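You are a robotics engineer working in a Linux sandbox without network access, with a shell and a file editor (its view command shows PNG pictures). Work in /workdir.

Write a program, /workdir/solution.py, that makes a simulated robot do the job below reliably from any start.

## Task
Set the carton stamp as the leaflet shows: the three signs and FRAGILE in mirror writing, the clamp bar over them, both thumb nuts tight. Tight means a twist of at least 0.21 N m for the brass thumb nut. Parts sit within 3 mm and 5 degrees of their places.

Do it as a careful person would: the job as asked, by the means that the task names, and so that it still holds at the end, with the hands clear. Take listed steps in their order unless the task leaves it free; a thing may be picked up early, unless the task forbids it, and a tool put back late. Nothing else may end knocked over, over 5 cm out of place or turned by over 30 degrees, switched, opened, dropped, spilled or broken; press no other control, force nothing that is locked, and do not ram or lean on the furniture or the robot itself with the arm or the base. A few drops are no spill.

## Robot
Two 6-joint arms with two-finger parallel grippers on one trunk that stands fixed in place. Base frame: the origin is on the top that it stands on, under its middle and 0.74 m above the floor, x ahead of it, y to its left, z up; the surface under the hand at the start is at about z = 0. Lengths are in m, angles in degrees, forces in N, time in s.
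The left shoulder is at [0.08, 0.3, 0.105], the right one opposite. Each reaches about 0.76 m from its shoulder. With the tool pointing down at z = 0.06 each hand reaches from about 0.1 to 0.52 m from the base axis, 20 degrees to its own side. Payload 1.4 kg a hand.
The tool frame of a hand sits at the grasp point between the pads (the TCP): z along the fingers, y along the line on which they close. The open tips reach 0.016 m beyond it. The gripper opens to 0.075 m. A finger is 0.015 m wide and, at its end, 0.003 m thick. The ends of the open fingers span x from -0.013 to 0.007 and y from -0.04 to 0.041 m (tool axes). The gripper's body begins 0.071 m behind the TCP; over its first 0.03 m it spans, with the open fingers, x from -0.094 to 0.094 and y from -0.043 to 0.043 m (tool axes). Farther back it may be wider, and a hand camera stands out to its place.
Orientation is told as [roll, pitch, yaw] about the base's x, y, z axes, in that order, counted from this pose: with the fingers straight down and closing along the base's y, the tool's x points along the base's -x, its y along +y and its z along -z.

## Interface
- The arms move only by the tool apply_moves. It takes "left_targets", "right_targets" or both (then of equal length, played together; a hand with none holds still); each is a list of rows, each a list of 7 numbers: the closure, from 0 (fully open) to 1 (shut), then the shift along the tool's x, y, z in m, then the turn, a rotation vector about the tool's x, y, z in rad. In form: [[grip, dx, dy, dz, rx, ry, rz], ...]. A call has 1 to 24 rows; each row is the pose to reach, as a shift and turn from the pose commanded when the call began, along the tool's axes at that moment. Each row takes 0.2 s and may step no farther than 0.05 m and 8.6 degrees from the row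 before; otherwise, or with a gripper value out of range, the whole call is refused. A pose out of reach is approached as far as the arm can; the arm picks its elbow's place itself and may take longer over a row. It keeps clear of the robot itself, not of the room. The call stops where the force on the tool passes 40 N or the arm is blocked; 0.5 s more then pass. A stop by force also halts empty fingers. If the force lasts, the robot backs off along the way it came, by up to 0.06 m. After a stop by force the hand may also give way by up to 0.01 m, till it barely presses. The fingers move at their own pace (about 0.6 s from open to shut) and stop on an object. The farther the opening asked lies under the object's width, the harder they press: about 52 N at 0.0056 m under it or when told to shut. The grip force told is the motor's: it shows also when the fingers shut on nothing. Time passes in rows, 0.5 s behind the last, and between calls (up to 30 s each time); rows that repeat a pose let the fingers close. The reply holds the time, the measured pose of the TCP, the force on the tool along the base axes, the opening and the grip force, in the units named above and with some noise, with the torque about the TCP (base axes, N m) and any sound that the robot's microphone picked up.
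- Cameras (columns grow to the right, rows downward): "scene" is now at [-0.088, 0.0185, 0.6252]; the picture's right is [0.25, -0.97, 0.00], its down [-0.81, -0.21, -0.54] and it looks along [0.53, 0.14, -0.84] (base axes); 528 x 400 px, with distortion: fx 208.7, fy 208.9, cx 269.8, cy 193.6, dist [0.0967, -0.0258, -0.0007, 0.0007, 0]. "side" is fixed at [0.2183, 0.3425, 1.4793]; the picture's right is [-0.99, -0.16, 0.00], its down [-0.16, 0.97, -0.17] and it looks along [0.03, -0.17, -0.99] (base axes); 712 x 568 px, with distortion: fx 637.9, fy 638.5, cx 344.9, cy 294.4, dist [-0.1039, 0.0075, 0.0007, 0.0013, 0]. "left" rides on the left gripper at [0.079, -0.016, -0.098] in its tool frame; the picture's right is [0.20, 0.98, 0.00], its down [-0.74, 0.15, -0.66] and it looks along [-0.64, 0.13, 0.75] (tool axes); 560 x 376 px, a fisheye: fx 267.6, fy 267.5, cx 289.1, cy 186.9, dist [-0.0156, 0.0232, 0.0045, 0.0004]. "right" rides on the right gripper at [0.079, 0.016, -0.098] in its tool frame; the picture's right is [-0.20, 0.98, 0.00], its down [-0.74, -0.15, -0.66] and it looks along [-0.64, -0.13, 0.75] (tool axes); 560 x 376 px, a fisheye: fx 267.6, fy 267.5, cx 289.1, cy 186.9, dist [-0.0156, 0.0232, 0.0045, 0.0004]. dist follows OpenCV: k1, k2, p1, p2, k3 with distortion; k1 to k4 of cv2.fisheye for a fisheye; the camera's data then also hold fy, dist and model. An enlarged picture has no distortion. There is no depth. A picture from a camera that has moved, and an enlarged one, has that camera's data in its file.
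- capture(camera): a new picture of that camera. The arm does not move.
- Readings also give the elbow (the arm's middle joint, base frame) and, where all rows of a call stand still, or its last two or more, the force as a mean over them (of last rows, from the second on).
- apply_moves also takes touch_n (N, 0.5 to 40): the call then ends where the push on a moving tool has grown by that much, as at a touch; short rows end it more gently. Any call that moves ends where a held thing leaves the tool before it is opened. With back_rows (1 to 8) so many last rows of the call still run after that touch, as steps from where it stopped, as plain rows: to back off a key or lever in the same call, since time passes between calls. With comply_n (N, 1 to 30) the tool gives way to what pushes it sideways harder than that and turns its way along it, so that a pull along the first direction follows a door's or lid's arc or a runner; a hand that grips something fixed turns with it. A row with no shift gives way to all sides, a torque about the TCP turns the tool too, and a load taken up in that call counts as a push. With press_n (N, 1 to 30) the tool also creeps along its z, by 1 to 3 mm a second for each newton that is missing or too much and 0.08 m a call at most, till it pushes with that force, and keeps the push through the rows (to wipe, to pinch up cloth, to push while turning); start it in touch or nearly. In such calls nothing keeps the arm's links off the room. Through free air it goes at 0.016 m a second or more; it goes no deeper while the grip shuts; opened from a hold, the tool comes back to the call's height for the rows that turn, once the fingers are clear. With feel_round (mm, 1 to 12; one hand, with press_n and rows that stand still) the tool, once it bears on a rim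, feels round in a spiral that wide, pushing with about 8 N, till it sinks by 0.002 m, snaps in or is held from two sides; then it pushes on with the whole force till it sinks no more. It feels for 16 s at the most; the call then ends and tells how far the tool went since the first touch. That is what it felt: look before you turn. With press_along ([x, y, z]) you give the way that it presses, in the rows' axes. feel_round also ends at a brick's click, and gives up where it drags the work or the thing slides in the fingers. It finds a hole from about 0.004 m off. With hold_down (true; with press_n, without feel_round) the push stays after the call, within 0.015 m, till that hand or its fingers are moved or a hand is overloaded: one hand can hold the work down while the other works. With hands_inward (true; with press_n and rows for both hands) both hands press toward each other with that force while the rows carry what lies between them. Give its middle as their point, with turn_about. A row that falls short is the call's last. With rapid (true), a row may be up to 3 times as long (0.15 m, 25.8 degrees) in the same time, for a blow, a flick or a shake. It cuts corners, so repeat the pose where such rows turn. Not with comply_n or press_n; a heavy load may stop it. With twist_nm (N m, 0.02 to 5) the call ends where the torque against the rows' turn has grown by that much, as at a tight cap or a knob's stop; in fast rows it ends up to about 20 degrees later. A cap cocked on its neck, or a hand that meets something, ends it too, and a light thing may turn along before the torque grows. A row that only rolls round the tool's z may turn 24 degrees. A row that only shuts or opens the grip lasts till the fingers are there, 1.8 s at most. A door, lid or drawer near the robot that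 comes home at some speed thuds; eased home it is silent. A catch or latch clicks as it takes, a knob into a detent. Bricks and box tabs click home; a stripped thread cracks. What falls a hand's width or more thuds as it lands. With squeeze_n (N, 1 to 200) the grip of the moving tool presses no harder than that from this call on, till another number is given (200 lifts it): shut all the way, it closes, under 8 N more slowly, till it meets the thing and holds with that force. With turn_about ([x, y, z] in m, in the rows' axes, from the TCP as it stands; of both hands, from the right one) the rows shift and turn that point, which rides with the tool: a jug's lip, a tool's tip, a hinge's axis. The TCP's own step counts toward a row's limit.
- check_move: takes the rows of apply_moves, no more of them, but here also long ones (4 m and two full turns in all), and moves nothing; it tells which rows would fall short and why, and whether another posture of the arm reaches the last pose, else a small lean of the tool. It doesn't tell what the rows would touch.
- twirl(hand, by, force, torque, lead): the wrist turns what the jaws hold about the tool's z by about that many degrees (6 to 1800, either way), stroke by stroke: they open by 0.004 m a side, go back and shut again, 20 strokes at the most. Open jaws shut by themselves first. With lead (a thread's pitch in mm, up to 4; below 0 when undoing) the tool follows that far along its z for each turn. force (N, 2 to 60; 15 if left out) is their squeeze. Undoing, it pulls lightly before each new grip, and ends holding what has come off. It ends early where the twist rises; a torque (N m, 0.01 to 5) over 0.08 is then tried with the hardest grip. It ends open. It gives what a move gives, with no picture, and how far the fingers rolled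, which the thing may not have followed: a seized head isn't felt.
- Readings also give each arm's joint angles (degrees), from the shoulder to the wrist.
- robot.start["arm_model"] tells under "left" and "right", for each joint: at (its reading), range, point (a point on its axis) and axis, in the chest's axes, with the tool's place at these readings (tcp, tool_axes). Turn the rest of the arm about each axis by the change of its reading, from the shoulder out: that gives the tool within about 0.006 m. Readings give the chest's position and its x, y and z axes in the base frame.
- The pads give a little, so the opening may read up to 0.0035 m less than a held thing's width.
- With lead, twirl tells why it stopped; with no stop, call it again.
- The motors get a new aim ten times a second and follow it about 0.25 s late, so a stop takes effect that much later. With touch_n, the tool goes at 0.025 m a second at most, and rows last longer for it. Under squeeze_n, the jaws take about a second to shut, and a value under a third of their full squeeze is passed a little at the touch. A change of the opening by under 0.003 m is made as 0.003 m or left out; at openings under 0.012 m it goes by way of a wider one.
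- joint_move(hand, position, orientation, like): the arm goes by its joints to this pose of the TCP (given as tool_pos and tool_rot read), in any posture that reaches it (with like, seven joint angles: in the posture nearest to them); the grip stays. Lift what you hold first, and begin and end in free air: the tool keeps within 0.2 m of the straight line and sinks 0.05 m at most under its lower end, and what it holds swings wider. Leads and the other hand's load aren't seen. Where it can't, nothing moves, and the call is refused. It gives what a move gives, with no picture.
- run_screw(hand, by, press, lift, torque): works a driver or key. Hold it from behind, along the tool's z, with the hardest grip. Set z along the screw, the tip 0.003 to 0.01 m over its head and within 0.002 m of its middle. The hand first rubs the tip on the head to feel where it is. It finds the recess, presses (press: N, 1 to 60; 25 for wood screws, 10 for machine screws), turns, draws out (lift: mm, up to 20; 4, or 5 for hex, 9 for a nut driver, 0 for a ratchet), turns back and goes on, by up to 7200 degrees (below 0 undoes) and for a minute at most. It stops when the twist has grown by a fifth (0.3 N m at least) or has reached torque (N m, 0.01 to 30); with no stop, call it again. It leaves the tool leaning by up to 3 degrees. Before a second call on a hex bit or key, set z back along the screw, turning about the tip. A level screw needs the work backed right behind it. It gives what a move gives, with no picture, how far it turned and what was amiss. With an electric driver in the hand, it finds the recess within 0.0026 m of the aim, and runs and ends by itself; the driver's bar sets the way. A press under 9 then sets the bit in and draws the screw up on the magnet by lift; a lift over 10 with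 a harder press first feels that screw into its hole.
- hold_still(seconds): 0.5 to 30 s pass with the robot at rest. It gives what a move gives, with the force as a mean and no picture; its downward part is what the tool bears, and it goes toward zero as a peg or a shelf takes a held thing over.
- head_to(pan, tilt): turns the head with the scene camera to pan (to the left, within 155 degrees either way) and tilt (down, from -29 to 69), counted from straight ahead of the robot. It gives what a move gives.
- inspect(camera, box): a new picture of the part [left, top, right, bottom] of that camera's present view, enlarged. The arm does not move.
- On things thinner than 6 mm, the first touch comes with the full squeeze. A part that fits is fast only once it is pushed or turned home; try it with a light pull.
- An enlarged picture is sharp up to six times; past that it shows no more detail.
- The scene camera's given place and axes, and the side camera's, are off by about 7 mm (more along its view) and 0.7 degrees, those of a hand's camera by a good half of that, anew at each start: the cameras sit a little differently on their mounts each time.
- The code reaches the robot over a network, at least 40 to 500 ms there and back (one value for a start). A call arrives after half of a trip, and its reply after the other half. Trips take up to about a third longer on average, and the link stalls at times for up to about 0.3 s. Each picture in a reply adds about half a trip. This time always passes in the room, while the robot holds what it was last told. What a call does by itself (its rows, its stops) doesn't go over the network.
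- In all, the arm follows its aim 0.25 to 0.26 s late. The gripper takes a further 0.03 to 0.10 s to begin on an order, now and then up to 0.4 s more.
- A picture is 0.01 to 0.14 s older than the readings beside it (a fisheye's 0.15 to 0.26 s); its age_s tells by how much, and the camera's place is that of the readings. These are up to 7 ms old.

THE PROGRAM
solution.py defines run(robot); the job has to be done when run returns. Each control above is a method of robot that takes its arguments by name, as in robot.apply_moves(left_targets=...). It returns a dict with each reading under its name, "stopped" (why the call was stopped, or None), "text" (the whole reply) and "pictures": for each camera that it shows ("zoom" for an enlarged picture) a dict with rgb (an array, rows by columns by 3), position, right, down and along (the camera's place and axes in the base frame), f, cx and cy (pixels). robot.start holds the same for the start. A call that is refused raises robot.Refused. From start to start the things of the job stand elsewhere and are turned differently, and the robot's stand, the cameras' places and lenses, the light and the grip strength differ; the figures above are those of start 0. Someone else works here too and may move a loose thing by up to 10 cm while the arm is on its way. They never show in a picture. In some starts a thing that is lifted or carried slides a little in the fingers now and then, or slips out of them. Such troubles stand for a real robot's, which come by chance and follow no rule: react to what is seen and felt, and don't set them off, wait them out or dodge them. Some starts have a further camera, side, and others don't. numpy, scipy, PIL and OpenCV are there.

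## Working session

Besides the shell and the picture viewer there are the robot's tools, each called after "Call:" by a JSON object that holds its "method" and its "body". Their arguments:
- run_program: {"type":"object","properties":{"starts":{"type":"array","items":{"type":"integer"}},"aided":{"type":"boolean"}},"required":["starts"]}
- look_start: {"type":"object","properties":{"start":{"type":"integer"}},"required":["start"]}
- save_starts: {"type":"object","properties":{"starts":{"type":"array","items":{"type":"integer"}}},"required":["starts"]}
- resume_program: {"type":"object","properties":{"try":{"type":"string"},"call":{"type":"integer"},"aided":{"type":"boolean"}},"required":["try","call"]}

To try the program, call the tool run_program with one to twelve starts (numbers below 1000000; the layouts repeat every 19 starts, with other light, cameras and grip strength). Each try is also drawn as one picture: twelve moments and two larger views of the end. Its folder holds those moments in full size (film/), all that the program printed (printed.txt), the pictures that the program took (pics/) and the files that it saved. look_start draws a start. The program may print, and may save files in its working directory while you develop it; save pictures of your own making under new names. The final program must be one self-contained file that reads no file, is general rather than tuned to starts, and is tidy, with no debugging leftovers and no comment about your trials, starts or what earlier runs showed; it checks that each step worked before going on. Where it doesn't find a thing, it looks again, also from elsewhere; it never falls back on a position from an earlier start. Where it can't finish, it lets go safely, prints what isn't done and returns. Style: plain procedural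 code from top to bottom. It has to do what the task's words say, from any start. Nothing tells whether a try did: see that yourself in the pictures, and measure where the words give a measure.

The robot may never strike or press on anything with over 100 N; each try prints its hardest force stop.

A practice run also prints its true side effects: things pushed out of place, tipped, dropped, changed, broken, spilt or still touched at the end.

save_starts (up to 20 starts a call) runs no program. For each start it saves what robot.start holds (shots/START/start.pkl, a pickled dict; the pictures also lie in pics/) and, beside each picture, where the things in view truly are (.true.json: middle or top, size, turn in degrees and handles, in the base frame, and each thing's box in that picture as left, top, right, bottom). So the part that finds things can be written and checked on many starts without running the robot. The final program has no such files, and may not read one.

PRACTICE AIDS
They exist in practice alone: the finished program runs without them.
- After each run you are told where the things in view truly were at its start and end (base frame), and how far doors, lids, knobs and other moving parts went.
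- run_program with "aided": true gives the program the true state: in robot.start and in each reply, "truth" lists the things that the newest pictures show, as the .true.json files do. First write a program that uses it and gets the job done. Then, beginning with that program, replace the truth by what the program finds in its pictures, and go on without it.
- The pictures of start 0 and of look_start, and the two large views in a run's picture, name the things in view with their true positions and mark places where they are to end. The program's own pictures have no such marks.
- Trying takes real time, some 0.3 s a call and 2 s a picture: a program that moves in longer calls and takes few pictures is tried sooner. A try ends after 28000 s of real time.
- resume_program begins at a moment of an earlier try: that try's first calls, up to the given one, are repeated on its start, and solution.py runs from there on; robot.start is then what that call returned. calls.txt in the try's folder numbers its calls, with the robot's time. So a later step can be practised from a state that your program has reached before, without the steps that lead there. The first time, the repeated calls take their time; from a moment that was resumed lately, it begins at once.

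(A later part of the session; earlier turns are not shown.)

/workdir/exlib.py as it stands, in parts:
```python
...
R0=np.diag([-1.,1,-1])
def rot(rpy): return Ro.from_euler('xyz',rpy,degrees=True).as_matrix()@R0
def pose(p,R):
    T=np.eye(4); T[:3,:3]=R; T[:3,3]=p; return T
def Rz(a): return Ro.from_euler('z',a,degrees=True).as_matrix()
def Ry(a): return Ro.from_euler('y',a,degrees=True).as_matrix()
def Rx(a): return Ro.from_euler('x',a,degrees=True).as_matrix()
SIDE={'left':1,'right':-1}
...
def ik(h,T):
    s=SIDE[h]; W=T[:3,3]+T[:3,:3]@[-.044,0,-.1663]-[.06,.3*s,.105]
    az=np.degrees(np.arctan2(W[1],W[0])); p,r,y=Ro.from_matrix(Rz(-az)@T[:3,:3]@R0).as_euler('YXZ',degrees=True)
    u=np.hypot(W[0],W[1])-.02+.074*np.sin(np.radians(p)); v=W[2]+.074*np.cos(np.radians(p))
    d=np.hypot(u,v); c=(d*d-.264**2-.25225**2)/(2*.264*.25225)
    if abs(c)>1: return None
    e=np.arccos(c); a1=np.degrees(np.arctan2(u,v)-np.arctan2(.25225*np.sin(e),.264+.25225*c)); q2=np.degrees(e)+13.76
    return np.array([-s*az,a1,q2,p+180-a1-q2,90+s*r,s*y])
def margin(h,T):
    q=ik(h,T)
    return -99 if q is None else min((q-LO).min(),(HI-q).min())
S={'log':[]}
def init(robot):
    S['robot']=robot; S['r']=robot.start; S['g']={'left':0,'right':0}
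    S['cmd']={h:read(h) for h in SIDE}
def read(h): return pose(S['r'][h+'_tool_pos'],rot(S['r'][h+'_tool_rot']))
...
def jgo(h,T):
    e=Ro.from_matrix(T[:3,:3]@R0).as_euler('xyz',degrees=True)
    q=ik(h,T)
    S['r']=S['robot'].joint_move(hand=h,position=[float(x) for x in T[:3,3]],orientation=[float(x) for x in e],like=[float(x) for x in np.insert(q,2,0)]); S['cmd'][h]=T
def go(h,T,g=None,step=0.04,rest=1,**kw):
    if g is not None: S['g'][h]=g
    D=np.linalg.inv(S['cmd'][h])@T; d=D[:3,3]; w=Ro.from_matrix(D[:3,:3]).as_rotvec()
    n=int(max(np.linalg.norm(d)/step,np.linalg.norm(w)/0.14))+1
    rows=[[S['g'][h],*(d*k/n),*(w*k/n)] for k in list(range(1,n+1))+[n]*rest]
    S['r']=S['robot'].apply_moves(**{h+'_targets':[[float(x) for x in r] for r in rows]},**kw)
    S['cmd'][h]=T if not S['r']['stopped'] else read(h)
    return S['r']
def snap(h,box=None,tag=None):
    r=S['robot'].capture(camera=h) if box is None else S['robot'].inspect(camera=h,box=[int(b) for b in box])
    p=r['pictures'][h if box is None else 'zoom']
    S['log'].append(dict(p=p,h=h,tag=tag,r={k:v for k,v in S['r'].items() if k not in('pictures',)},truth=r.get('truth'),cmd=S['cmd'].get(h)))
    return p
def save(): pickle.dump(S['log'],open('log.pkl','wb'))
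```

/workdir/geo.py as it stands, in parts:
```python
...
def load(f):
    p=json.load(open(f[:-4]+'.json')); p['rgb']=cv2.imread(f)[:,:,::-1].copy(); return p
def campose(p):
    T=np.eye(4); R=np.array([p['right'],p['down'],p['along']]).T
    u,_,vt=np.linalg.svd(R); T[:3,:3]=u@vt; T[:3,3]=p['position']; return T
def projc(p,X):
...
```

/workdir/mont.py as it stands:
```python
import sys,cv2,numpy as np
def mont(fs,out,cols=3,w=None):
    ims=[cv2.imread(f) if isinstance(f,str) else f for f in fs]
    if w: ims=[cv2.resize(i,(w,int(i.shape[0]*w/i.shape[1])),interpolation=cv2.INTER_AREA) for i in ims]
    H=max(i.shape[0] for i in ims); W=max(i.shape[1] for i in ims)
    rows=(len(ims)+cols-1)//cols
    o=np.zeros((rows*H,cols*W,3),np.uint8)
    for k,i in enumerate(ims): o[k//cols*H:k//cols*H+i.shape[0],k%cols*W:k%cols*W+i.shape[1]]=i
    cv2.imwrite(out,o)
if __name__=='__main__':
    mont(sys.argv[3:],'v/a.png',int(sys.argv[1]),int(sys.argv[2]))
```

```bash
cd /workdir && head -12 runs/005_start15/printed.txt | cut -c1-150; python3 - <<'E'
import pickle,numpy as np
from mont import mont
L=pickle.load(open('runs/005_start15/log.pkl','rb'))
mont([np.clip(l['p']['rgb'][:,:,::-1]*1.3,0,255).astype(np.uint8) for l in L if l['tag'][2]=='zoom'],'v/a.png',6,330)
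print([(i,l['tag'][0]['name'][:9],l['tag'][1]) for i,l in enumerate(L) if l['tag'][2]=='zoom'])
E
```

```text
left [ 0.5 25.3 76.6 79.4 89.5  0.6] [ 0.5 25.3 76.6 79.4 89.5  0.6]
right [ 0.5 26.3 73.7 81.7 89.7  0.8] [ 0.4 26.3 73.7 81.6 89.7  0.7]
letter f type block 0 [284. 106.] t=1.4 p=[0.3234, 0.2249, 0.0987] r=[0.0, -24.7, -19.4] F=[3.2, -0.5, 2.0] M=[-0.01, 0.06, 0.05] w=0.075 gf=0.0 stop=
letter f type block 1 [273. 185.] t=4.5 p=[0.3348, 0.1932, 0.0729] r=[0.1, 14.7, 29.2] F=[-4.8, 1.4, -1.1] M=[0.06, -0.06, -0.1] w=0.075 gf=0.0 stop=N
letter r type block 0 [290. 105.] t=8.0 p=[0.1321, 0.1139, 0.101] r=[-0.8, -24.8, -69.7] F=[0.3, -0.9, 2.3] M=[0.0, 0.1, 0.03] w=0.075 gf=0.0 stop=Non
letter r type block 1 [276. 185.] t=11.2 p=[0.1483, 0.1067, 0.0725] r=[-0.3, 14.5, -89.1] F=[-0.8, 5.9, -2.0] M=[-0.07, 0.03, 0.07] w=0.075 gf=0.0 sto
letter a type block 0 [287. 103.] t=14.3 p=[0.19, 0.1023, 0.101] r=[0.5, -24.8, -60.5] F=[-0.3, -1.6, 1.4] M=[0.06, 0.01, -0.04] w=0.075 gf=0.0 stop=N
letter a type block 1 [276. 186.] t=17.4 p=[0.2272, 0.0934, 0.0724] r=[0.2, 14.5, -119.2] F=[-2.2, 5.2, -1.2] M=[-0.08, 0.0, 0.03] w=0.075 gf=0.0 stop
letter g type block 0 [285. 104.] t=21.2 p=[0.2784, 0.3944, 0.0999] r=[0.6, -24.8, 19.5] F=[0.5, -0.8, -0.3] M=[0.07, 0.0, 0.0] w=0.075 gf=0.0 stop=No
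letter g type block 1 [278. 186.] t=24.4 p=[0.2911, 0.4238, 0.073] r=[-0.2, 14.5, -29.2] F=[-5.0, -0.2, -1.0] M=[-0.08, -0.05, 0.03] w=0.075 gf=0.1 st
letter i type block 0 [285. 105.] t=27.6 p=[0.2943, 0.18, 0.0991] r=[0.2, -24.7, -29.9] F=[1.2, 0.9, 0.0] M=[0.06, 0.03, 0.0] w=0.075 gf=0.1 stop=None
letter i type block 1 [277. 186.] t=30.8 p=[0.3192, 0.1873, 0.0734] r=[-0.2, 14.6, -69.5] F=[-3.8, 3.9, -1.5] M=[-0.07, -0.01, 0.06] w=0.075 gf=0.1 st
[(1, 'letter f ', 0), (3, 'letter f ', 1), (5, 'letter r ', 0), (7, 'letter r ', 1), (9, 'letter a ', 0), (11, 'letter a ', 1), (13, 'letter g ', 0), (15, 'letter g ', 1), (17, 'letter i ', 0), (19, 'letter i ', 1), (21, 'letter l ', 0), (23, 'letter l ', 1), (25, 'letter e ', 1), (27, 'arrows ty', 0), (29, 'arrows ty', 1), (31, 'umbrella ', 1), (33, 'glass typ', 0), (35, 'clamp bar', 0), (37, 'brass thu', 0), (39, 'brass thu', 1), (41, 'brass thu', 0), (43, 'letter k ', 0), (45, 'letter k ', 1), (47, 'letter p ', 0), (49, 'letter p ', 1)]
```

View /workdir/v/a.png

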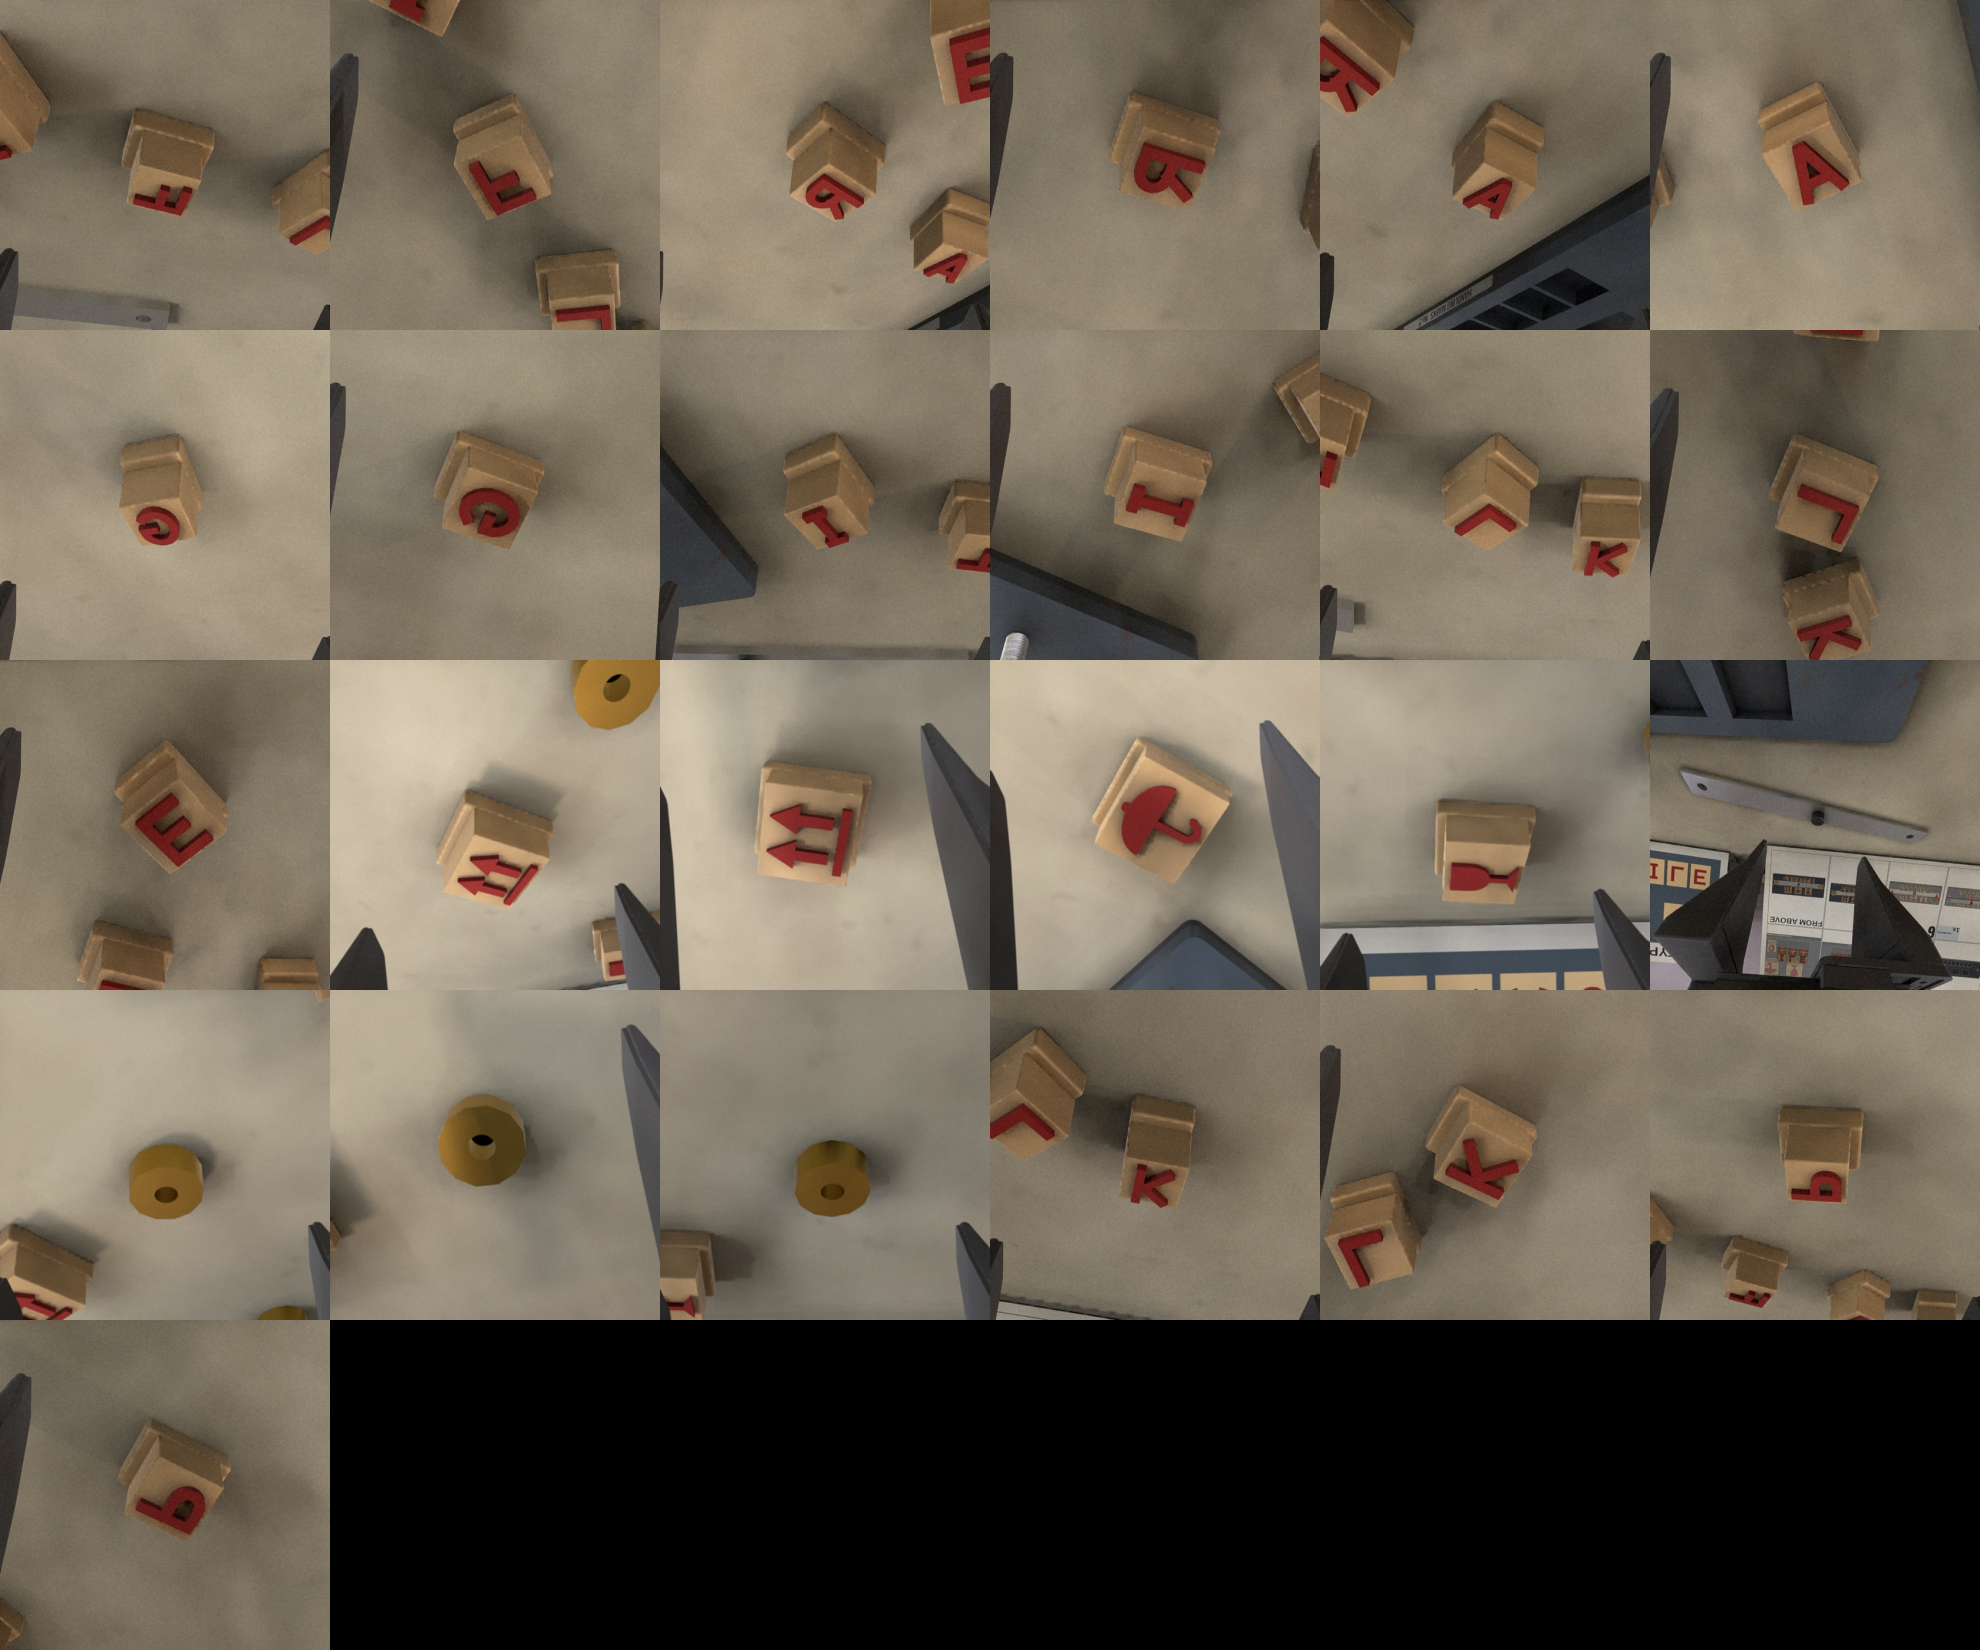

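```bash
cd /workdir && python3 - <<'E'
import pickle,numpy as np,cv2
from mont import mont
L=pickle.load(open('runs/005_start15/log.pkl','rb'))
def crop(i,x,y,w=150): 
    return cv2.resize(np.clip(L[i]['p']['rgb'][y-w:y+w,x-w:x+w,::-1]*1.4,0,255).astype(np.uint8),(600,600),interpolation=cv2.INTER_CUBIC)
mont([crop(47,290,280,100),crop(43,285,275,100),crop(17,285,275,100),crop(33,280,325,120),crop(27,280,320,120),crop(19,285,265,120)],'v/a.png',3)
E
```

```text
(no output)
```

View /workdir/v/a.png

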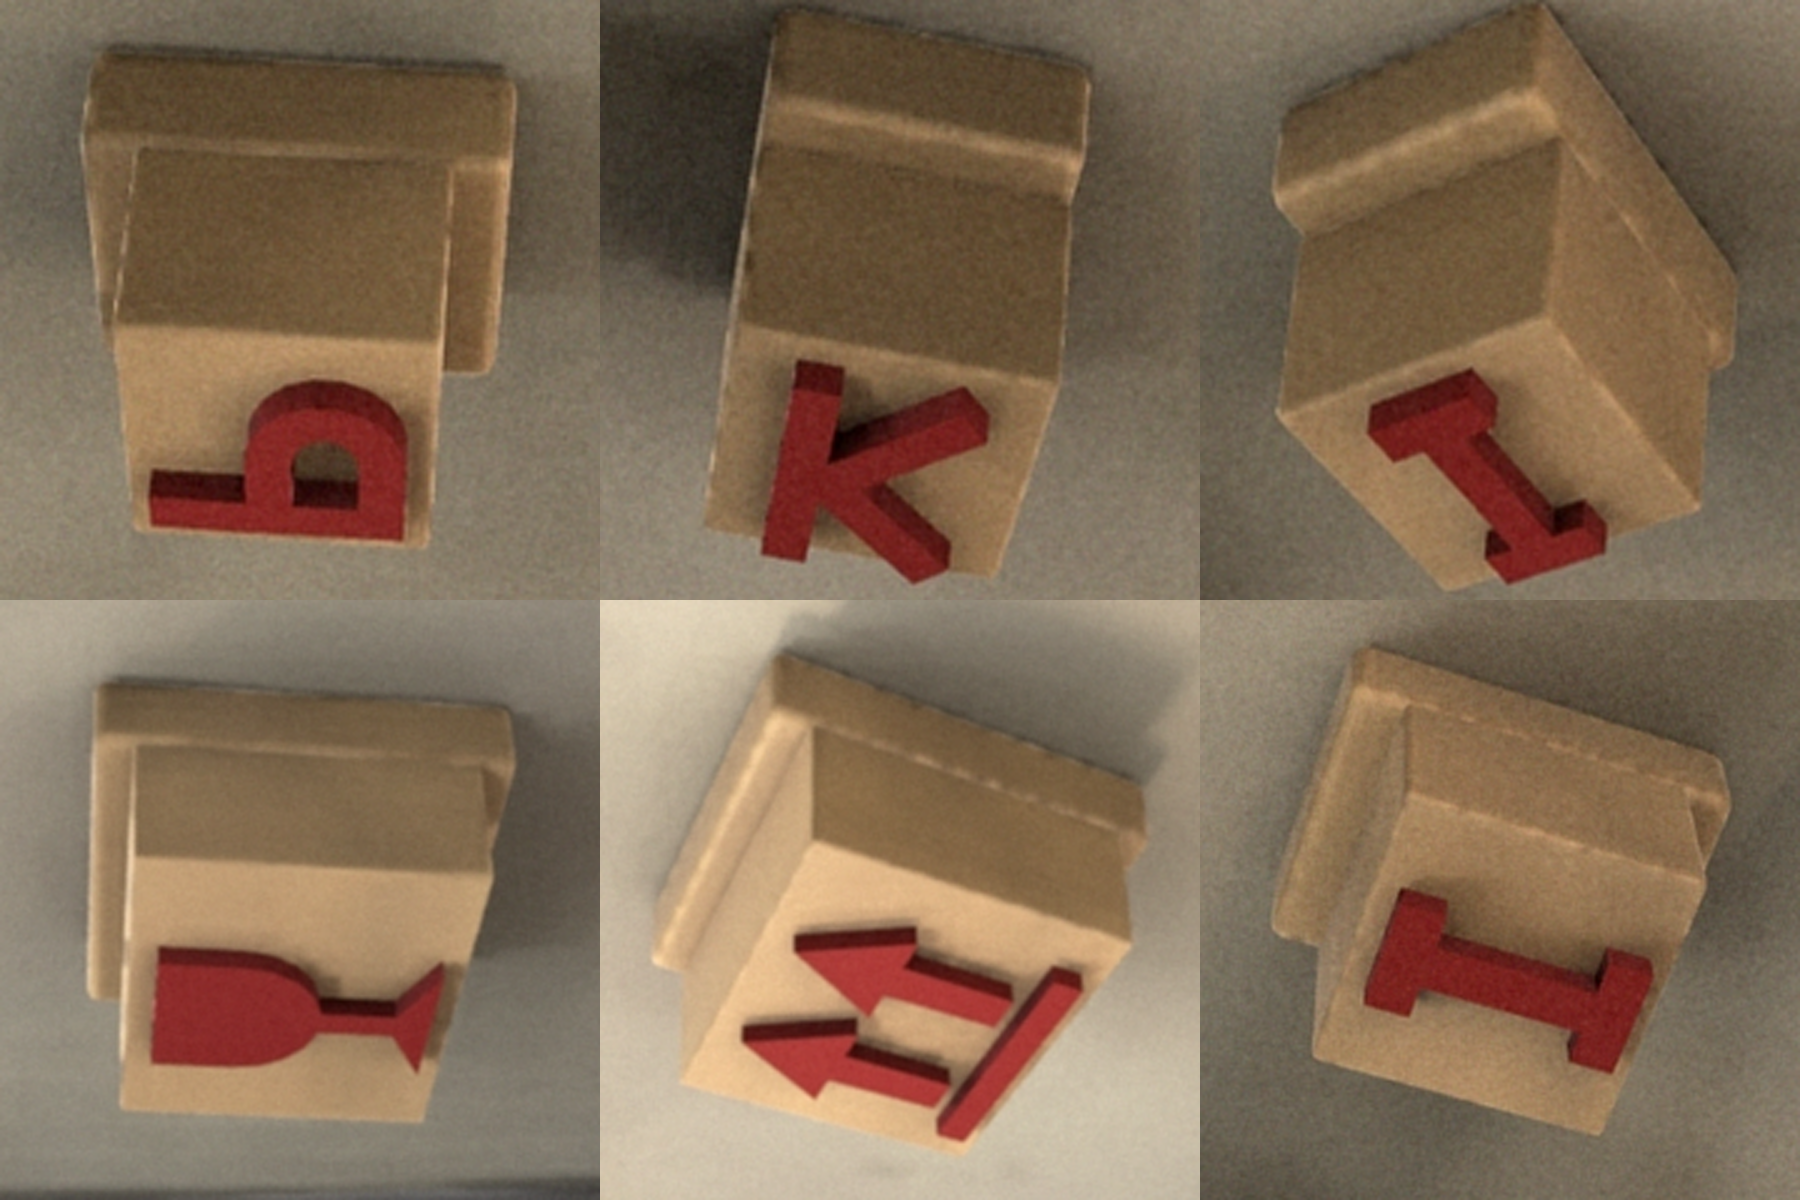

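```bash
cd /workdir
cat > solution.py <<'E'
import sys; sys.path.insert(0,'/workdir')
from exlib import *
def run(robot):
    init(robot)
    tr=robot.start['truth']; tr=tr['things'] if isinstance(tr,dict) else tr
    p=[t for t in tr if t['name'].startswith('letter p')][0]; y0=p['centre'][1]-0.294
    rng=np.random.default_rng(1)
    for h in SIDE:
        home=read(h); n=0; cand=[]
        for k in range(3000):
            yaw=rng.uniform(-150,150); R=Rz(yaw)@Ry(rng.uniform(-20,10))@Rx(rng.uniform(-6,6))@R0
            c=np.array([0.327+rng.uniform(-.04,.04),y0+rng.uniform(-.08,.08),0.012]); z=rng.uniform(.07,.14)
            d=R@Ry(12)@np.array([-.64,0,.75]); cam=c+d/d[2]*(z+0.1-0.012)
            T=pose(cam-R@[.079,0,-.098],R)
            if margin(h,T)>5 and T[2,3]>0.06 and T[0,3]<0.40: cand.append(T)
            if len(cand)>=20: break
        cand.sort(key=lambda T: ik(h,T)[5]+rng.normal()*25)
        if not cand: continue
        for k,T in enumerate(cand):
            try:
                D=np.linalg.inv(S['cmd'][h])@T
                if k==0 or Ro.from_matrix(D[:3,:3]).magnitude()>2: jgo(h,T)
                else: go(h,T)
            except robot.Refused as e: print(e); continue
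            snap(h,tag=('pose',y0))
            if k%5==0: snap(h,[150,10,430,290],tag=('zoom',y0))
        for yaw in (-90*SIDE[h],90*SIDE[h]):
            T=pose([0.294,y0,0.055],Rz(yaw)@R0)
            if margin(h,T)>3:
                U=T.copy(); U[2,3]=0.08; jgo(h,U); go(h,T); snap(h,tag=('step',y0))
                for ax in (0,1,2):
                    for s in (1,1,1,-1,-1,-1,.3,.3,-.3,-.3):
                        T=T.copy(); T[ax,3]+=s*0.001; go(h,T,rest=0); snap(h,tag=('step',y0))
                go(h,U); break
        jgo(h,home)
    save()
E
```

```text
(no output)
```

Call:
{"method": "run_program", "body": {"starts": [3,9], "aided": true}}

```text
start 3: the program ran to its end; ended at 158 s after 218 calls; force stops 0; side effects: none; picture: runs/006_start3/film.png
truly, at the start (base frame, m): letter f type block middle [0.204, 0.122, 0.014], turned 94.0 degrees; letter r type block middle [0.426, 0.108, 0.014], turned 26.0 degrees; letter a type block middle [0.286, 0.168, 0.014], turned 22.0 degrees; letter g type block middle [0.362, 0.42, 0.014], turned 70.0 degrees; letter i type block middle [0.372, 0.181, 0.014], turned -144.0 degrees; letter l type block middle [0.178, 0.18, 0.014], turned -155.0 degrees; letter e type block middle [0.521, 0.167, 0.014], turned -12.0 degrees; arrows type block middle [0.153, -0.199, 0.014], turned 55.0 degrees; umbrella type block middle [0.296, -0.289, 0.014], turned -64.0 degrees; glass type block middle [0.489, -0.387, 0.014], turned -20.0 degrees; clamp bar middle [0.48, -0.133, 0.009], turned 70.0 degrees; brass thumb nut middle [0.296, -0.354, 0.006], turned -82.0 degrees; brass thumb nut middle [0.238, -0.394, 0.006], turned 48.0 degrees; letter k type block middle [0.407, 0.31,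 0.014], turned -90.0 degrees; letter p type block middle [0.275, 0.244, 0.014], turned 0.0 degrees; type setting chart middle [0.665, -0.273, 0.107], turned -95.0 degrees
truly, at the end (base frame, m): letter f type block middle [0.204, 0.122, 0.014], turned 94.0 degrees; letter r type block middle [0.426, 0.108, 0.014], turned 26.0 degrees; letter a type block middle [0.286, 0.168, 0.014], turned 22.0 degrees; letter g type block middle [0.362, 0.42, 0.014], turned 70.0 degrees; letter i type block middle [0.372, 0.181, 0.014], turned -144.0 degrees; letter l type block middle [0.178, 0.18, 0.014], turned -155.0 degrees; letter e type block middle [0.521, 0.167, 0.014], turned -12.0 degrees; arrows type block middle [0.153, -0.199, 0.014], turned 55.0 degrees; umbrella type block middle [0.296, -0.289, 0.014], turned -64.0 degrees; glass type block middle [0.489, -0.387, 0.014], turned -20.0 degrees; clamp bar middle [0.48, -0.133, 0.009], turned 70.0 degrees; brass thumb nut middle [0.296, -0.354, 0.006], turned -82.0 degrees; brass thumb nut middle [0.238, -0.394, 0.006], turned 48.0 degrees; letter k type block middle [0.407, 0.31, 0.014], turned -90.0 degrees; letter p type block middle [0.275, 0.244, 0.014], turned 0.0 degrees; type setting chart middle [0.665, -0.273, 0.107], turned -95.0 degrees

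start 9: the program ran to its end; ended at 168 s after 218 calls; force stops 0; side effects: none; picture: runs/006_start9/film.png
truly, at the start (base frame, m): letter f type block middle [0.385, 0.241, 0.014], turned 152.0 degrees; letter r type block middle [0.173, 0.459, 0.014], turned 153.0 degrees; letter a type block middle [0.139, 0.233, 0.014], turned -92.0 degrees; letter g type block middle [0.314, 0.27, 0.014], turned -158.0 degrees; letter i type block middle [0.495, 0.43, 0.014], turned -159.0 degrees; letter l type block middle [0.435, 0.301, 0.014], turned -61.0 degrees; letter e type block middle [0.215, 0.38, 0.014], turned -38.0 degrees; arrows type block middle [0.207, -0.268, 0.014], turned -63.0 degrees; umbrella type block middle [0.197, -0.119, 0.014], turned 125.0 degrees; glass type block middle [0.316, -0.247, 0.014], turned -15.0 degrees; clamp bar middle [0.489, 0.0, 0.009], turned 81.0 degrees; brass thumb nut middle [0.362, -0.144, 0.006], turned 17.0 degrees; brass thumb nut middle [0.22, -0.028, 0.006], turned -114.0 degrees; letter k type block middle [0.407, 0.41, 0.014], turned -90.0 degrees; letter p type block middle [0.275, 0.344, 0.014], turned 0.0 degrees; type setting chart middle [0.624, -0.193, 0.107], turned -90.0 degrees
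truly, at the end (base frame, m): letter f type block middle [0.385, 0.241, 0.014], turned 152.0 degrees; letter r type block middle [0.173, 0.459, 0.014], turned 153.0 degrees; letter a type block middle [0.139, 0.233, 0.014], turned -92.0 degrees; letter g type block middle [0.314, 0.27, 0.014], turned -158.0 degrees; letter i type block middle [0.495, 0.43, 0.014], turned -159.0 degrees; letter l type block middle [0.435, 0.301, 0.014], turned -61.0 degrees; arrows type block middle [0.207, -0.268, 0.014], turned -63.0 degrees; umbrella type block middle [0.197, -0.119, 0.014], turned 125.0 degrees; glass type block middle [0.316, -0.247, 0.014], turned -15.0 degrees; clamp bar middle [0.489, 0.0, 0.009], turned 81.0 degrees; brass thumb nut middle [0.362, -0.144, 0.006], turned 17.0 degrees; brass thumb nut middle [0.22, -0.028, 0.006], turned -114.0 degrees; letter k type block middle [0.407, 0.41, 0.014], turned -90.0 degrees; letter p type block middle [0.275, 0.344, 0.014], turned 0.0 degrees; type setting chart middle [0.624, -0.193, 0.107], turned -90.0 degrees; carton stamp leaflet middle [0.663, 0.276, 0.133], turned -92.0 degrees
```

```bash
cd /workdir && cat > fit.py <<'E'
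import cv2, numpy as np
from scipy.spatial.transform import Rotation as Ro
from geo import projc, campose
inv=np.linalg.inv
def twist(x):
    T=np.eye(4); T[:3,:3]=cv2.Rodrigues(np.asarray(x[3:],float))[0]; T[:3,3]=x[:3]; return T
def untwist(T): return np.r_[T[:3,3],cv2.Rodrigues(np.ascontiguousarray(T[:3,:3]))[0].ravel()]
def app(T,P): return P@T[:3,:3].T+T[:3,3]
def sample(img,uv):
    return cv2.remap(img,uv[...,0].astype(np.float32),uv[...,1].astype(np.float32),cv2.INTER_LINEAR,borderMode=cv2.BORDER_REPLICATE)
def seg(a,b,out,step,trim=0.0):
    a,b=np.array(a,float),np.array(b,float); L=np.linalg.norm(b-a); d=(b-a)/L
    n=max(int(round((L-2*trim)/step)),1); t=trim+(np.arange(n)+.5)/n*(L-2*trim)
    return np.c_[a+t[:,None]*d,np.tile(d,(n,1)),np.tile(out,(n,1))]
def rect(cx,cy,hx,hy,z,step,trim):
    return np.vstack([seg([cx+s*hx,cy-hy,z],[cx+s*hx,cy+hy,z],[s,0,0],step,trim) for s in(-1,1)]+[seg([cx-hx,cy+s*hy,z],[cx+hx,cy+s*hy,z],[0,s,0],step,trim) for s in(-1,1)])
def normals(pic,T,E):
    u=projc(pic,app(T,E[:,:3])); t=projc(pic,app(T,E[:,:3]+1e-4*E[:,3:6]))-u; o=projc(pic,app(T,E[:,:3]+1e-4*E[:,6:9]))-u
    t/=np.linalg.norm(t,axis=1)[:,None]+1e-12; n=np.c_[t[:,1],-t[:,0]]; n*=np.where((n*o).sum(1)<0,-1,1)[:,None]
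    return u,t,n
def fit_edges(pic,img,ok,T0,E,pol,F,sig,reaches,x=None,cap=0.08,wt=None):
    """pol +1: brighter outward, -1: darker, 0 either"""
    x=np.zeros(6) if x is None else x.copy(); A=inv(F)@T0; PA=app(A,E[:,:3]); sig=np.asarray(sig,float)
    wt=np.ones(len(E)) if wt is None else wt
    for reach in reaches:
        u,t,n=normals(pic,F@twist(x)@A,E)
        s=np.arange(-reach-2,reach+2.01,0.5)
        uv=u[:,None]+s[None,:,None]*n[:,None]
        prof=sum(sample(img,uv+k*t[:,None]) for k in(-2,-1,0,1,2))/5
        vis=(sample(ok,u[:,None])[:,0]>.99)&(app(F@twist(x),PA)[:,2]>0.01)
        g=(prof[:,4:]-prof[:,:-4])/2; lev=(prof[:,4:]+prof[:,:-4])/2+12; s=s[2:-2]
        g=np.where(pol[:,None]==0,abs(g),g*pol[:,None])
        a,b,c=g[:,:-2],g[:,1:-1],g[:,2:]; pk=(b>=a)&(b>c)&(b>0)&(sample(ok,uv[:,3:-3])>.99)&vis[:,None]
        pos=s[1:-1]+0.25*(a-c)/np.minimum(a-2*b+c,-1e-6)
        st=np.where(pk,np.tanh(b/lev[:,1:-1]/cap)**2,0)
        for w in (reach*.6,reach*.4,reach*.25,reach*.2):
            w=max(w,0.5)
            u0=projc(pic,app(F@twist(x),PA)); r=pos-((u0-u)*n).sum(1)[:,None]
            sc=st*np.exp(-.5*(r/w)**2); k=sc.argmax(1); i=np.arange(len(k)); r=r[i,k]; W=sc[i,k]*wt
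            J=np.stack([((projc(pic,app(F@twist(x+1e-5*e),PA))-u0)*n).sum(1)/1e-5 for e in np.eye(6)],1)
            Wn=W/max(w,1.0)**2/4
            H=J.T@(J*Wn[:,None])+np.diag(1/sig**2)
            x=x+np.linalg.solve(H,J.T@(Wn*r)-x/sig**2)
    return dict(T=F@twist(x)@A,x=x,score=sc[i,k][vis].sum()/max(vis.sum(),1),n=int(vis.sum()),cov=inv(H),u=u0,nrm=n,r=r,W=sc[i,k],vis=vis,J=J)
def best_shifts(pic,img,ok,T,E,pol,R,cap=0.08,keep=3):
    u,t,n=normals(pic,T,E); L=np.log(cv2.GaussianBlur(img,(0,0),1.5)+12)
    gx=cv2.Sobel(L,cv2.CV_32F,1,0)/8*ok; gy=cv2.Sobel(L,cv2.CV_32F,0,1)/8*ok
    m=(u[:,0]>-R)&(u[:,1]>-R)&(u[:,0]<img.shape[1]+R)&(u[:,1]<img.shape[0]+R)
    gx,gy=[np.pad(g,2*R+2) for g in(gx,gy)]; acc=np.zeros((2*R+1,2*R+1),np.float32)
    for (a,b),(nx,ny),p in zip(np.round(u[m]).astype(int)+R+2,n[m].astype(np.float32),pol[m]):
        g=gx[b:b+2*R+1,a:a+2*R+1]*nx+gy[b:b+2*R+1,a:a+2*R+1]*ny
        acc+=np.clip(abs(g) if p==0 else g*p,-cap/3,cap/1.5)
    out=[]
    for _ in range(keep):
        j,i=np.unravel_index(acc.argmax(),acc.shape); out.append((i-R,j-R)); cv2.circle(acc,(int(i),int(j)),6,-1e9,-1)
    return out
def draw(pic,f,scale=2,gain=1.5):
    im=cv2.resize(np.clip(pic['rgb'][:,:,::-1]*gain,0,255).astype(np.uint8),None,fx=scale,fy=scale,interpolation=cv2.INTER_CUBIC)
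    for u,w,v in zip(f['u'],f['W'],f['vis']):
        if np.all(abs(u)<3000): cv2.circle(im,(int((u[0]+.5)*scale),int((u[1]+.5)*scale)),1,(255,0,0) if not v else (0,255,0) if w>.3 else (0,0,255),-1)
    return im
E
cat > ch1.py <<'E'
from fit import *
from exlib import pose,rot,fk,ik
import pickle,sys
from mont import mont
pk=[(.02605,y,.02225,.02025) for y in(.058,0,-.058)]+[(-.03307,.0254*k,.01525,.01125) for k in range(-3,4)]
E1=np.vstack([rect(*p,0,.004,.002) for p in pk]); E2=rect(0,0,.059,.15,0,.008,.008)
E=np.vstack([E1,E2]); pol=np.r_[np.ones(len(E1)),np.zeros(len(E2))]; wt=np.r_[np.ones(len(E1)),np.ones(len(E2))*.2]
def okmask(p):
    h,w=p['rgb'].shape[:2]; ok=np.zeros((h,w),np.float32); ok[3:-3,3:-3]=1
    if p.get('model')=='fisheye':
        v,u=np.mgrid[:h,:w]; ok[np.hypot(u-p['cx'],v-p['cy'])>280]=0; ok[300:]=0
    return ok
def chase(p,y0,tcp,C=None):
    img=cv2.GaussianBlur(p['rgb'].astype(np.float32)@np.float32([.2,.4,.4]),(0,0),0.7); ok=okmask(p)
    C=campose(p) if C is None else C
    T0=inv(C)@pose([.327,y0,.012],np.eye(3)); best=None
    for s in best_shifts(p,img,ok,T0,E,pol,int(p['f']*.15)):
        T1=twist([0,0,0,-s[1]/p['f'],s[0]/p['f'],0])@T0
        f=fit_edges(p,img,ok,T1,E,pol,inv(C)@tcp,[.01]*3+[.06]*3,[12,8,5,3,2],wt=wt)
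        if best is None or f['W'].sum()>best['W'].sum(): best=f
    return best
if __name__=='__main__':
  np.set_printoptions(precision=1,suppress=True,linewidth=200)
  for run in sys.argv[1:]:
    L=pickle.load(open(run+'/log.pkl','rb')); ims=[]; out=[]
    for k,l in enumerate(L):
        p=l['p']; h=l['h']; tcp=pose(l['r'][h+'_tool_pos'],rot(l['r'][h+'_tool_rot']))
        f=chase(p,l['tag'][1],tcp); Ct=pose([.327,l['tag'][1],.012],np.eye(3))@inv(f['T']); Tt=Ct@inv(campose(p))@tcp
        out.append(dict(h=h,tag=l['tag'][0],Ct=Ct,C=campose(p),tcp=tcp,Tt=Tt,cmd=l['cmd'],score=f['score'],q=np.delete(l['r'][h+'_joint angles'],2),F=l['r'][h+'_force']))
        if k%8==0: ims.append(draw(p,f,1))
    pickle.dump(out,open(run+'/fits.pkl','wb'))
    mont(ims[:12],'v/a.png',4,480)
E
time python3 ch1.py runs/006_start9 runs/006_start3; python3 - <<'E'
import pickle,numpy as np
from fit import *
np.set_printoptions(precision=1,suppress=True,linewidth=200)
O=pickle.load(open('runs/006_start3/fits.pkl','rb'))
for o in O:
    if o['h']=='left' and o['tag']!='step' or o['h']=='right' and o['tag']=='step':
        print(o['h'][0],o['tag'],'%.2f'%o['score'],o['q'] if o['tag']!='step' else o['cmd'][:3,3]*1000,'rd-cmd',(o['tcp']-o['cmd'])[:3,3]*1000,'true-rd',(o['Tt']-o['tcp'])[:3,3]*1000,np.degrees(untwist(o['Tt']@inv(o['tcp']))[3:]))
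E
```

```text
l pose 0.59 [ 33.8  10.7  90.5  66.1  77.4 -55.9] rd-cmd [ 1.6 -0.  -1.8] true-rd [ 2.1  3.9 -6.2] [ 3.2  1.3 -1.4]
l zoom 0.70 [ 33.8  10.7  90.5  66.1  77.4 -55.9] rd-cmd [ 1.6 -0.  -1.8] true-rd [ 0.9  4.  -7.5] [ 3.4  1.4 -1.5]
l pose 0.64 [ 36.9  23.9  79.4  81.   71.9 -94. ] rd-cmd [0.9 1.9 1. ] true-rd [ 0.2  6.6 -4.4] [ 2.6  1.  -1.8]
l pose 0.74 [ 39.2  20.   78.8  77.6  77.1 -72.1] rd-cmd [-1.7  2.  -5.9] true-rd [ 0.8  6.1 -5.6] [ 3.3  1.2 -1.7]
l pose 0.54 [ 40.3   4.  100.6  57.6  82.3 -26.2] rd-cmd [ 1.  -0.9 -1.4] true-rd [ 4.7  5.5 -7.6] [ 3.7  0.9 -1.2]
l pose 0.72 [ 40.   19.7  86.3  65.8  77.6 -80.6] rd-cmd [0.4 1.5 1.8] true-rd [-0.2  6.3 -7. ] [ 3.3  1.2 -1.6]
l pose 0.81 [ 49.   30.   66.8  78.5  83.8 -59.7] rd-cmd [ 0.8 -1.   2.3] true-rd [ 3.   7.2 -5.5] [ 3.6  0.7 -1.8]
l zoom 0.83 [ 49.   30.   66.8  78.5  83.8 -59.7] rd-cmd [ 0.8 -1.   2.3] true-rd [ 2.7  7.2 -5.9] [ 3.7  0.7 -1.9]
l pose 0.75 [ 46.9  26.3  70.6  74.8  81.3 -44.2] rd-cmd [ 0.7 -1.3 -2.8] true-rd [ 2.3  5.1 -6.2] [ 3.8  0.7 -1.9]
l pose 0.68 [ 49.3  16.9  90.5  56.1  88.5 -13.7] rd-cmd [ 1.6  1.  -2.9] true-rd [ 7.2  6.8 -7.5] [ 4.1  0.6 -1.4]
l pose 0.63 [42.3 21.5 84.1 68.5 85.   5.9] rd-cmd [-0.8 -0.2  0.7] true-rd [ 6.9  5.4 -5.6] [ 3.8  0.8 -2.2]
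l pose 0.51 [ 46.6  32.   71.4  71.8  90.  -40.3] rd-cmd [-1.6  1.5  1.9] true-rd [ 4.6  6.2 -4.7] [ 3.8  0.9 -1.6]
l pose 0.81 [ 57.2  33.3  63.1  75.2  88.6 -14.8] rd-cmd [3.1 1.6 0.4] true-rd [ 8.3  7.6 -7.1] [ 4.2 -0.1 -1.6]
l zoom 0.84 [ 57.2  33.3  63.1  75.2  88.6 -14.8] rd-cmd [3.1 1.6 0.4] true-rd [ 8.3  7.5 -6.6] [ 4.1  0.  -1.7]
l pose 0.86 [65.8 27.7 74.5 62.8 98.8 24.3] rd-cmd [ 1.7 -1.2 -4.9] true-rd [13.4  9.4 -8.4] [ 4.6 -0.5 -1.5]
l pose 0.70 [ 49.   15.8  79.6  74.2  84.8 -38.9] rd-cmd [ 1.  -1.3 -8.2] true-rd [ 3.3  5.5 -6.5] [ 3.9  0.6 -1.8]
l pose 0.75 [ 51.7  42.9  53.9  79.9  84.8 -45.3] rd-cmd [-0.3  0.5  2.7] true-rd [ 4.9  7.1 -6.1] [ 3.7  0.4 -1.7]
l pose 0.70 [54.9 18.2 83.3 70.1 95.  15.6] rd-cmd [ 0.6  1.5 -3.5] true-rd [10.7  8.2 -6.3] [ 4.3  0.3 -1.6]
l pose 0.70 [46.2 40.3 59.6 79.1 88.1 19.7] rd-cmd [-1.8  0.3  2.7] true-rd [ 8.7  5.8 -5.4] [ 3.9  0.6 -2.2]
l zoom 0.68 [46.2 40.3 59.6 79.1 88.1 19.7] rd-cmd [-1.8  0.3  2.7] true-rd [ 8.7  5.5 -5.9] [ 3.8  0.7 -2.2]
l pose 0.79 [43.6 29.6 77.9 72.3 80.5 59.3] rd-cmd [-1.6 -0.5 -3.9] true-rd [ 8.9  9.3 -8.4] [ 3.9  1.  -2.2]
l pose 0.72 [57.8 30.2 74.6 70.8 99.1 28.8] rd-cmd [ 0.6 -0.1 -4.7] true-rd [12.4  9.5 -5.9] [ 4.4  0.4 -1.6]
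l pose 0.46 [47.3 26.7 69.9 78.6 91.5 85.9] rd-cmd [-0.8 -0.6 -7.2] true-rd [  9.5 -11.4  -8.8] [ 3.3  1.2 -2.4]
l pose 0.77 [ 43.2  31.5  70.6  77.9  93.2 107.3] rd-cmd [-3.5 -0.3  2.7] true-rd [ 6.9 12.6 -7.6] [ 3.9  1.4 -2.3]
r step 0.73 [294. -50.  55.] rd-cmd [ 2.  -0.8  5.9] true-rd [-0.4  1.8 -4.9] [ 0.4 -1.3 -0.9]
r step 0.74 [295. -50.  55.] rd-cmd [ 1.  -1.4  4.9] true-rd [-0.6  1.6 -4.7] [ 0.5 -1.4 -0.9]
r step 0.73 [296. -50.  55.] rd-cmd [-0.1 -1.4  4.5] true-rd [-0.8  1.7 -5. ] [ 0.4 -1.3 -0.8]
r step 0.72 [297. -50.  55.] rd-cmd [-0.4 -2.1  3.3] true-rd [-1.2  2.2 -4.9] [ 0.4 -1.3 -0.7]
r step 0.72 [296. -50.  55.] rd-cmd [ 0.2 -1.7  3.3] true-rd [-0.8  1.8 -5. ] [ 0.4 -1.3 -0.8]
r step 0.72 [295. -50.  55.] rd-cmd [ 1.2 -1.7  3.3] true-rd [-0.8  1.8 -5. ] [ 0.4 -1.3 -0.8]
r step 0.72 [294. -50.  55.] rd-cmd [ 1.6 -1.1  3.3] true-rd [-0.3  1.3 -5.2] [ 0.4 -1.3 -0.9]
r step 0.72 [294.3 -50.   55. ] rd-cmd [ 1.3 -1.2  3.2] true-rd [-0.3  1.3 -5.2] [ 0.4 -1.3 -0.9]
r step 0.72 [294.6 -50.   55. ] rd-cmd [ 0.9 -1.2  3.2] true-rd [-0.4  1.3 -5.1] [ 0.4 -1.3 -0.8]
r step 0.72 [294.3 -50.   55. ] rd-cmd [ 1.2 -1.2  3.1] true-rd [-0.3  1.3 -5.2] [ 0.4 -1.3 -0.8]
r step 0.72 [294. -50.  55.] rd-cmd [ 1.4 -1.2  3.1] true-rd [-0.3  1.3 -5.2] [ 0.4 -1.3 -0.8]
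r step 0.72 [294. -49.  55.] rd-cmd [ 1.4 -2.2  3.1] true-rd [-0.3  1.3 -5.1] [ 0.4 -1.3 -0.8]
r step 0.73 [294. -48.  55.] rd-cmd [ 1.1 -2.9  3. ] true-rd [-0.1  1.2 -5.1] [ 0.4 -1.3 -0.8]
r step 0.72 [294. -47.  55.] rd-cmd [ 0.7 -3.6  2.2] true-rd [-0.1  1.4 -5. ] [ 0.4 -1.4 -0.9]
r step 0.73 [294. -48.  55.] rd-cmd [ 0.9 -2.4  2.2] true-rd [-0.2  1.4 -5. ] [ 0.4 -1.3 -0.8]
r step 0.73 [294. -49.  55.] rd-cmd [ 0.9 -1.5  2.2] true-rd [-0.3  1.6 -5. ] [ 0.4 -1.3 -0.8]
r step 0.73 [294. -50.  55.] rd-cmd [ 0.9 -0.5  2.2] true-rd [-0.2  1.6 -5. ] [ 0.4 -1.3 -0.8]
r step 0.72 [294.  -49.7  55. ] rd-cmd [ 0.9 -0.8  2.2] true-rd [-0.2  1.6 -5. ] [ 0.4 -1.3 -0.8]
r step 0.72 [294.  -49.4  55. ] rd-cmd [ 0.9 -1.1  2.2] true-rd [-0.3  1.5 -5.1] [ 0.4 -1.3 -0.8]
r step 0.72 [294.  -49.7  55. ] rd-cmd [ 1.  -0.9  2.2] true-rd [-0.5  1.7 -5.1] [ 0.4 -1.3 -0.8]
r step 0.72 [294. -50.  55.] rd-cmd [ 1.  -0.6  2.2] true-rd [-0.4  1.7 -5.1] [ 0.4 -1.3 -0.8]
r step 0.72 [294. -50.  56.] rd-cmd [ 1.  -0.8  1.2] true-rd [-0.6  1.9 -5.1] [ 0.4 -1.3 -0.8]
r step 0.73 [294. -50.  57.] rd-cmd [ 1.  -0.9  0.3] true-rd [-0.5  2.  -5.2] [ 0.4 -1.4 -0.8]
r step 0.72 [294. -50.  58.] rd-cmd [ 1.  -1.  -0.7] true-rd [-0.5  2.  -5.2] [ 0.4 -1.4 -0.8]
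r step 0.73 [294. -50.  57.] rd-cmd [ 1.1 -0.8  0.3] true-rd [-0.6  2.  -5.2] [ 0.4 -1.4 -0.8]
r step 0.73 [294. -50.  56.] rd-cmd [ 0.8 -0.5  1.2] true-rd [-0.4  1.7 -5.1] [ 0.4 -1.3 -0.8]
r step 0.73 [294. -50.  55.] rd-cmd [ 1.  -0.6  2.1] true-rd [-0.5  1.8 -5. ] [ 0.4 -1.3 -0.8]
r step 0.73 [294.  -50.   55.3] rd-cmd [ 1.  -0.8  1.9] true-rd [-0.5  1.9 -5.1] [ 0.4 -1.4 -0.8]
r step 0.73 [294.  -50.   55.6] rd-cmd [ 1.  -0.7  1.5] true-rd [-0.5  1.8 -5.1] [ 0.4 -1.4 -0.8]
r step 0.73 [294.  -50.   55.3] rd-cmd [ 1.  -0.6  1.8] true-rd [-0.7  1.8 -5.1] [ 0.4 -1.3 -0.8]
r step 0.73 [294. -50.  55.] rd-cmd [ 1.  -0.7  2. ] true-rd [-0.6  1.8 -5. ] [ 0.4 -1.3 -0.8]
real	0m15.382s
user	0m14.903s
sys	0m0.332s
```

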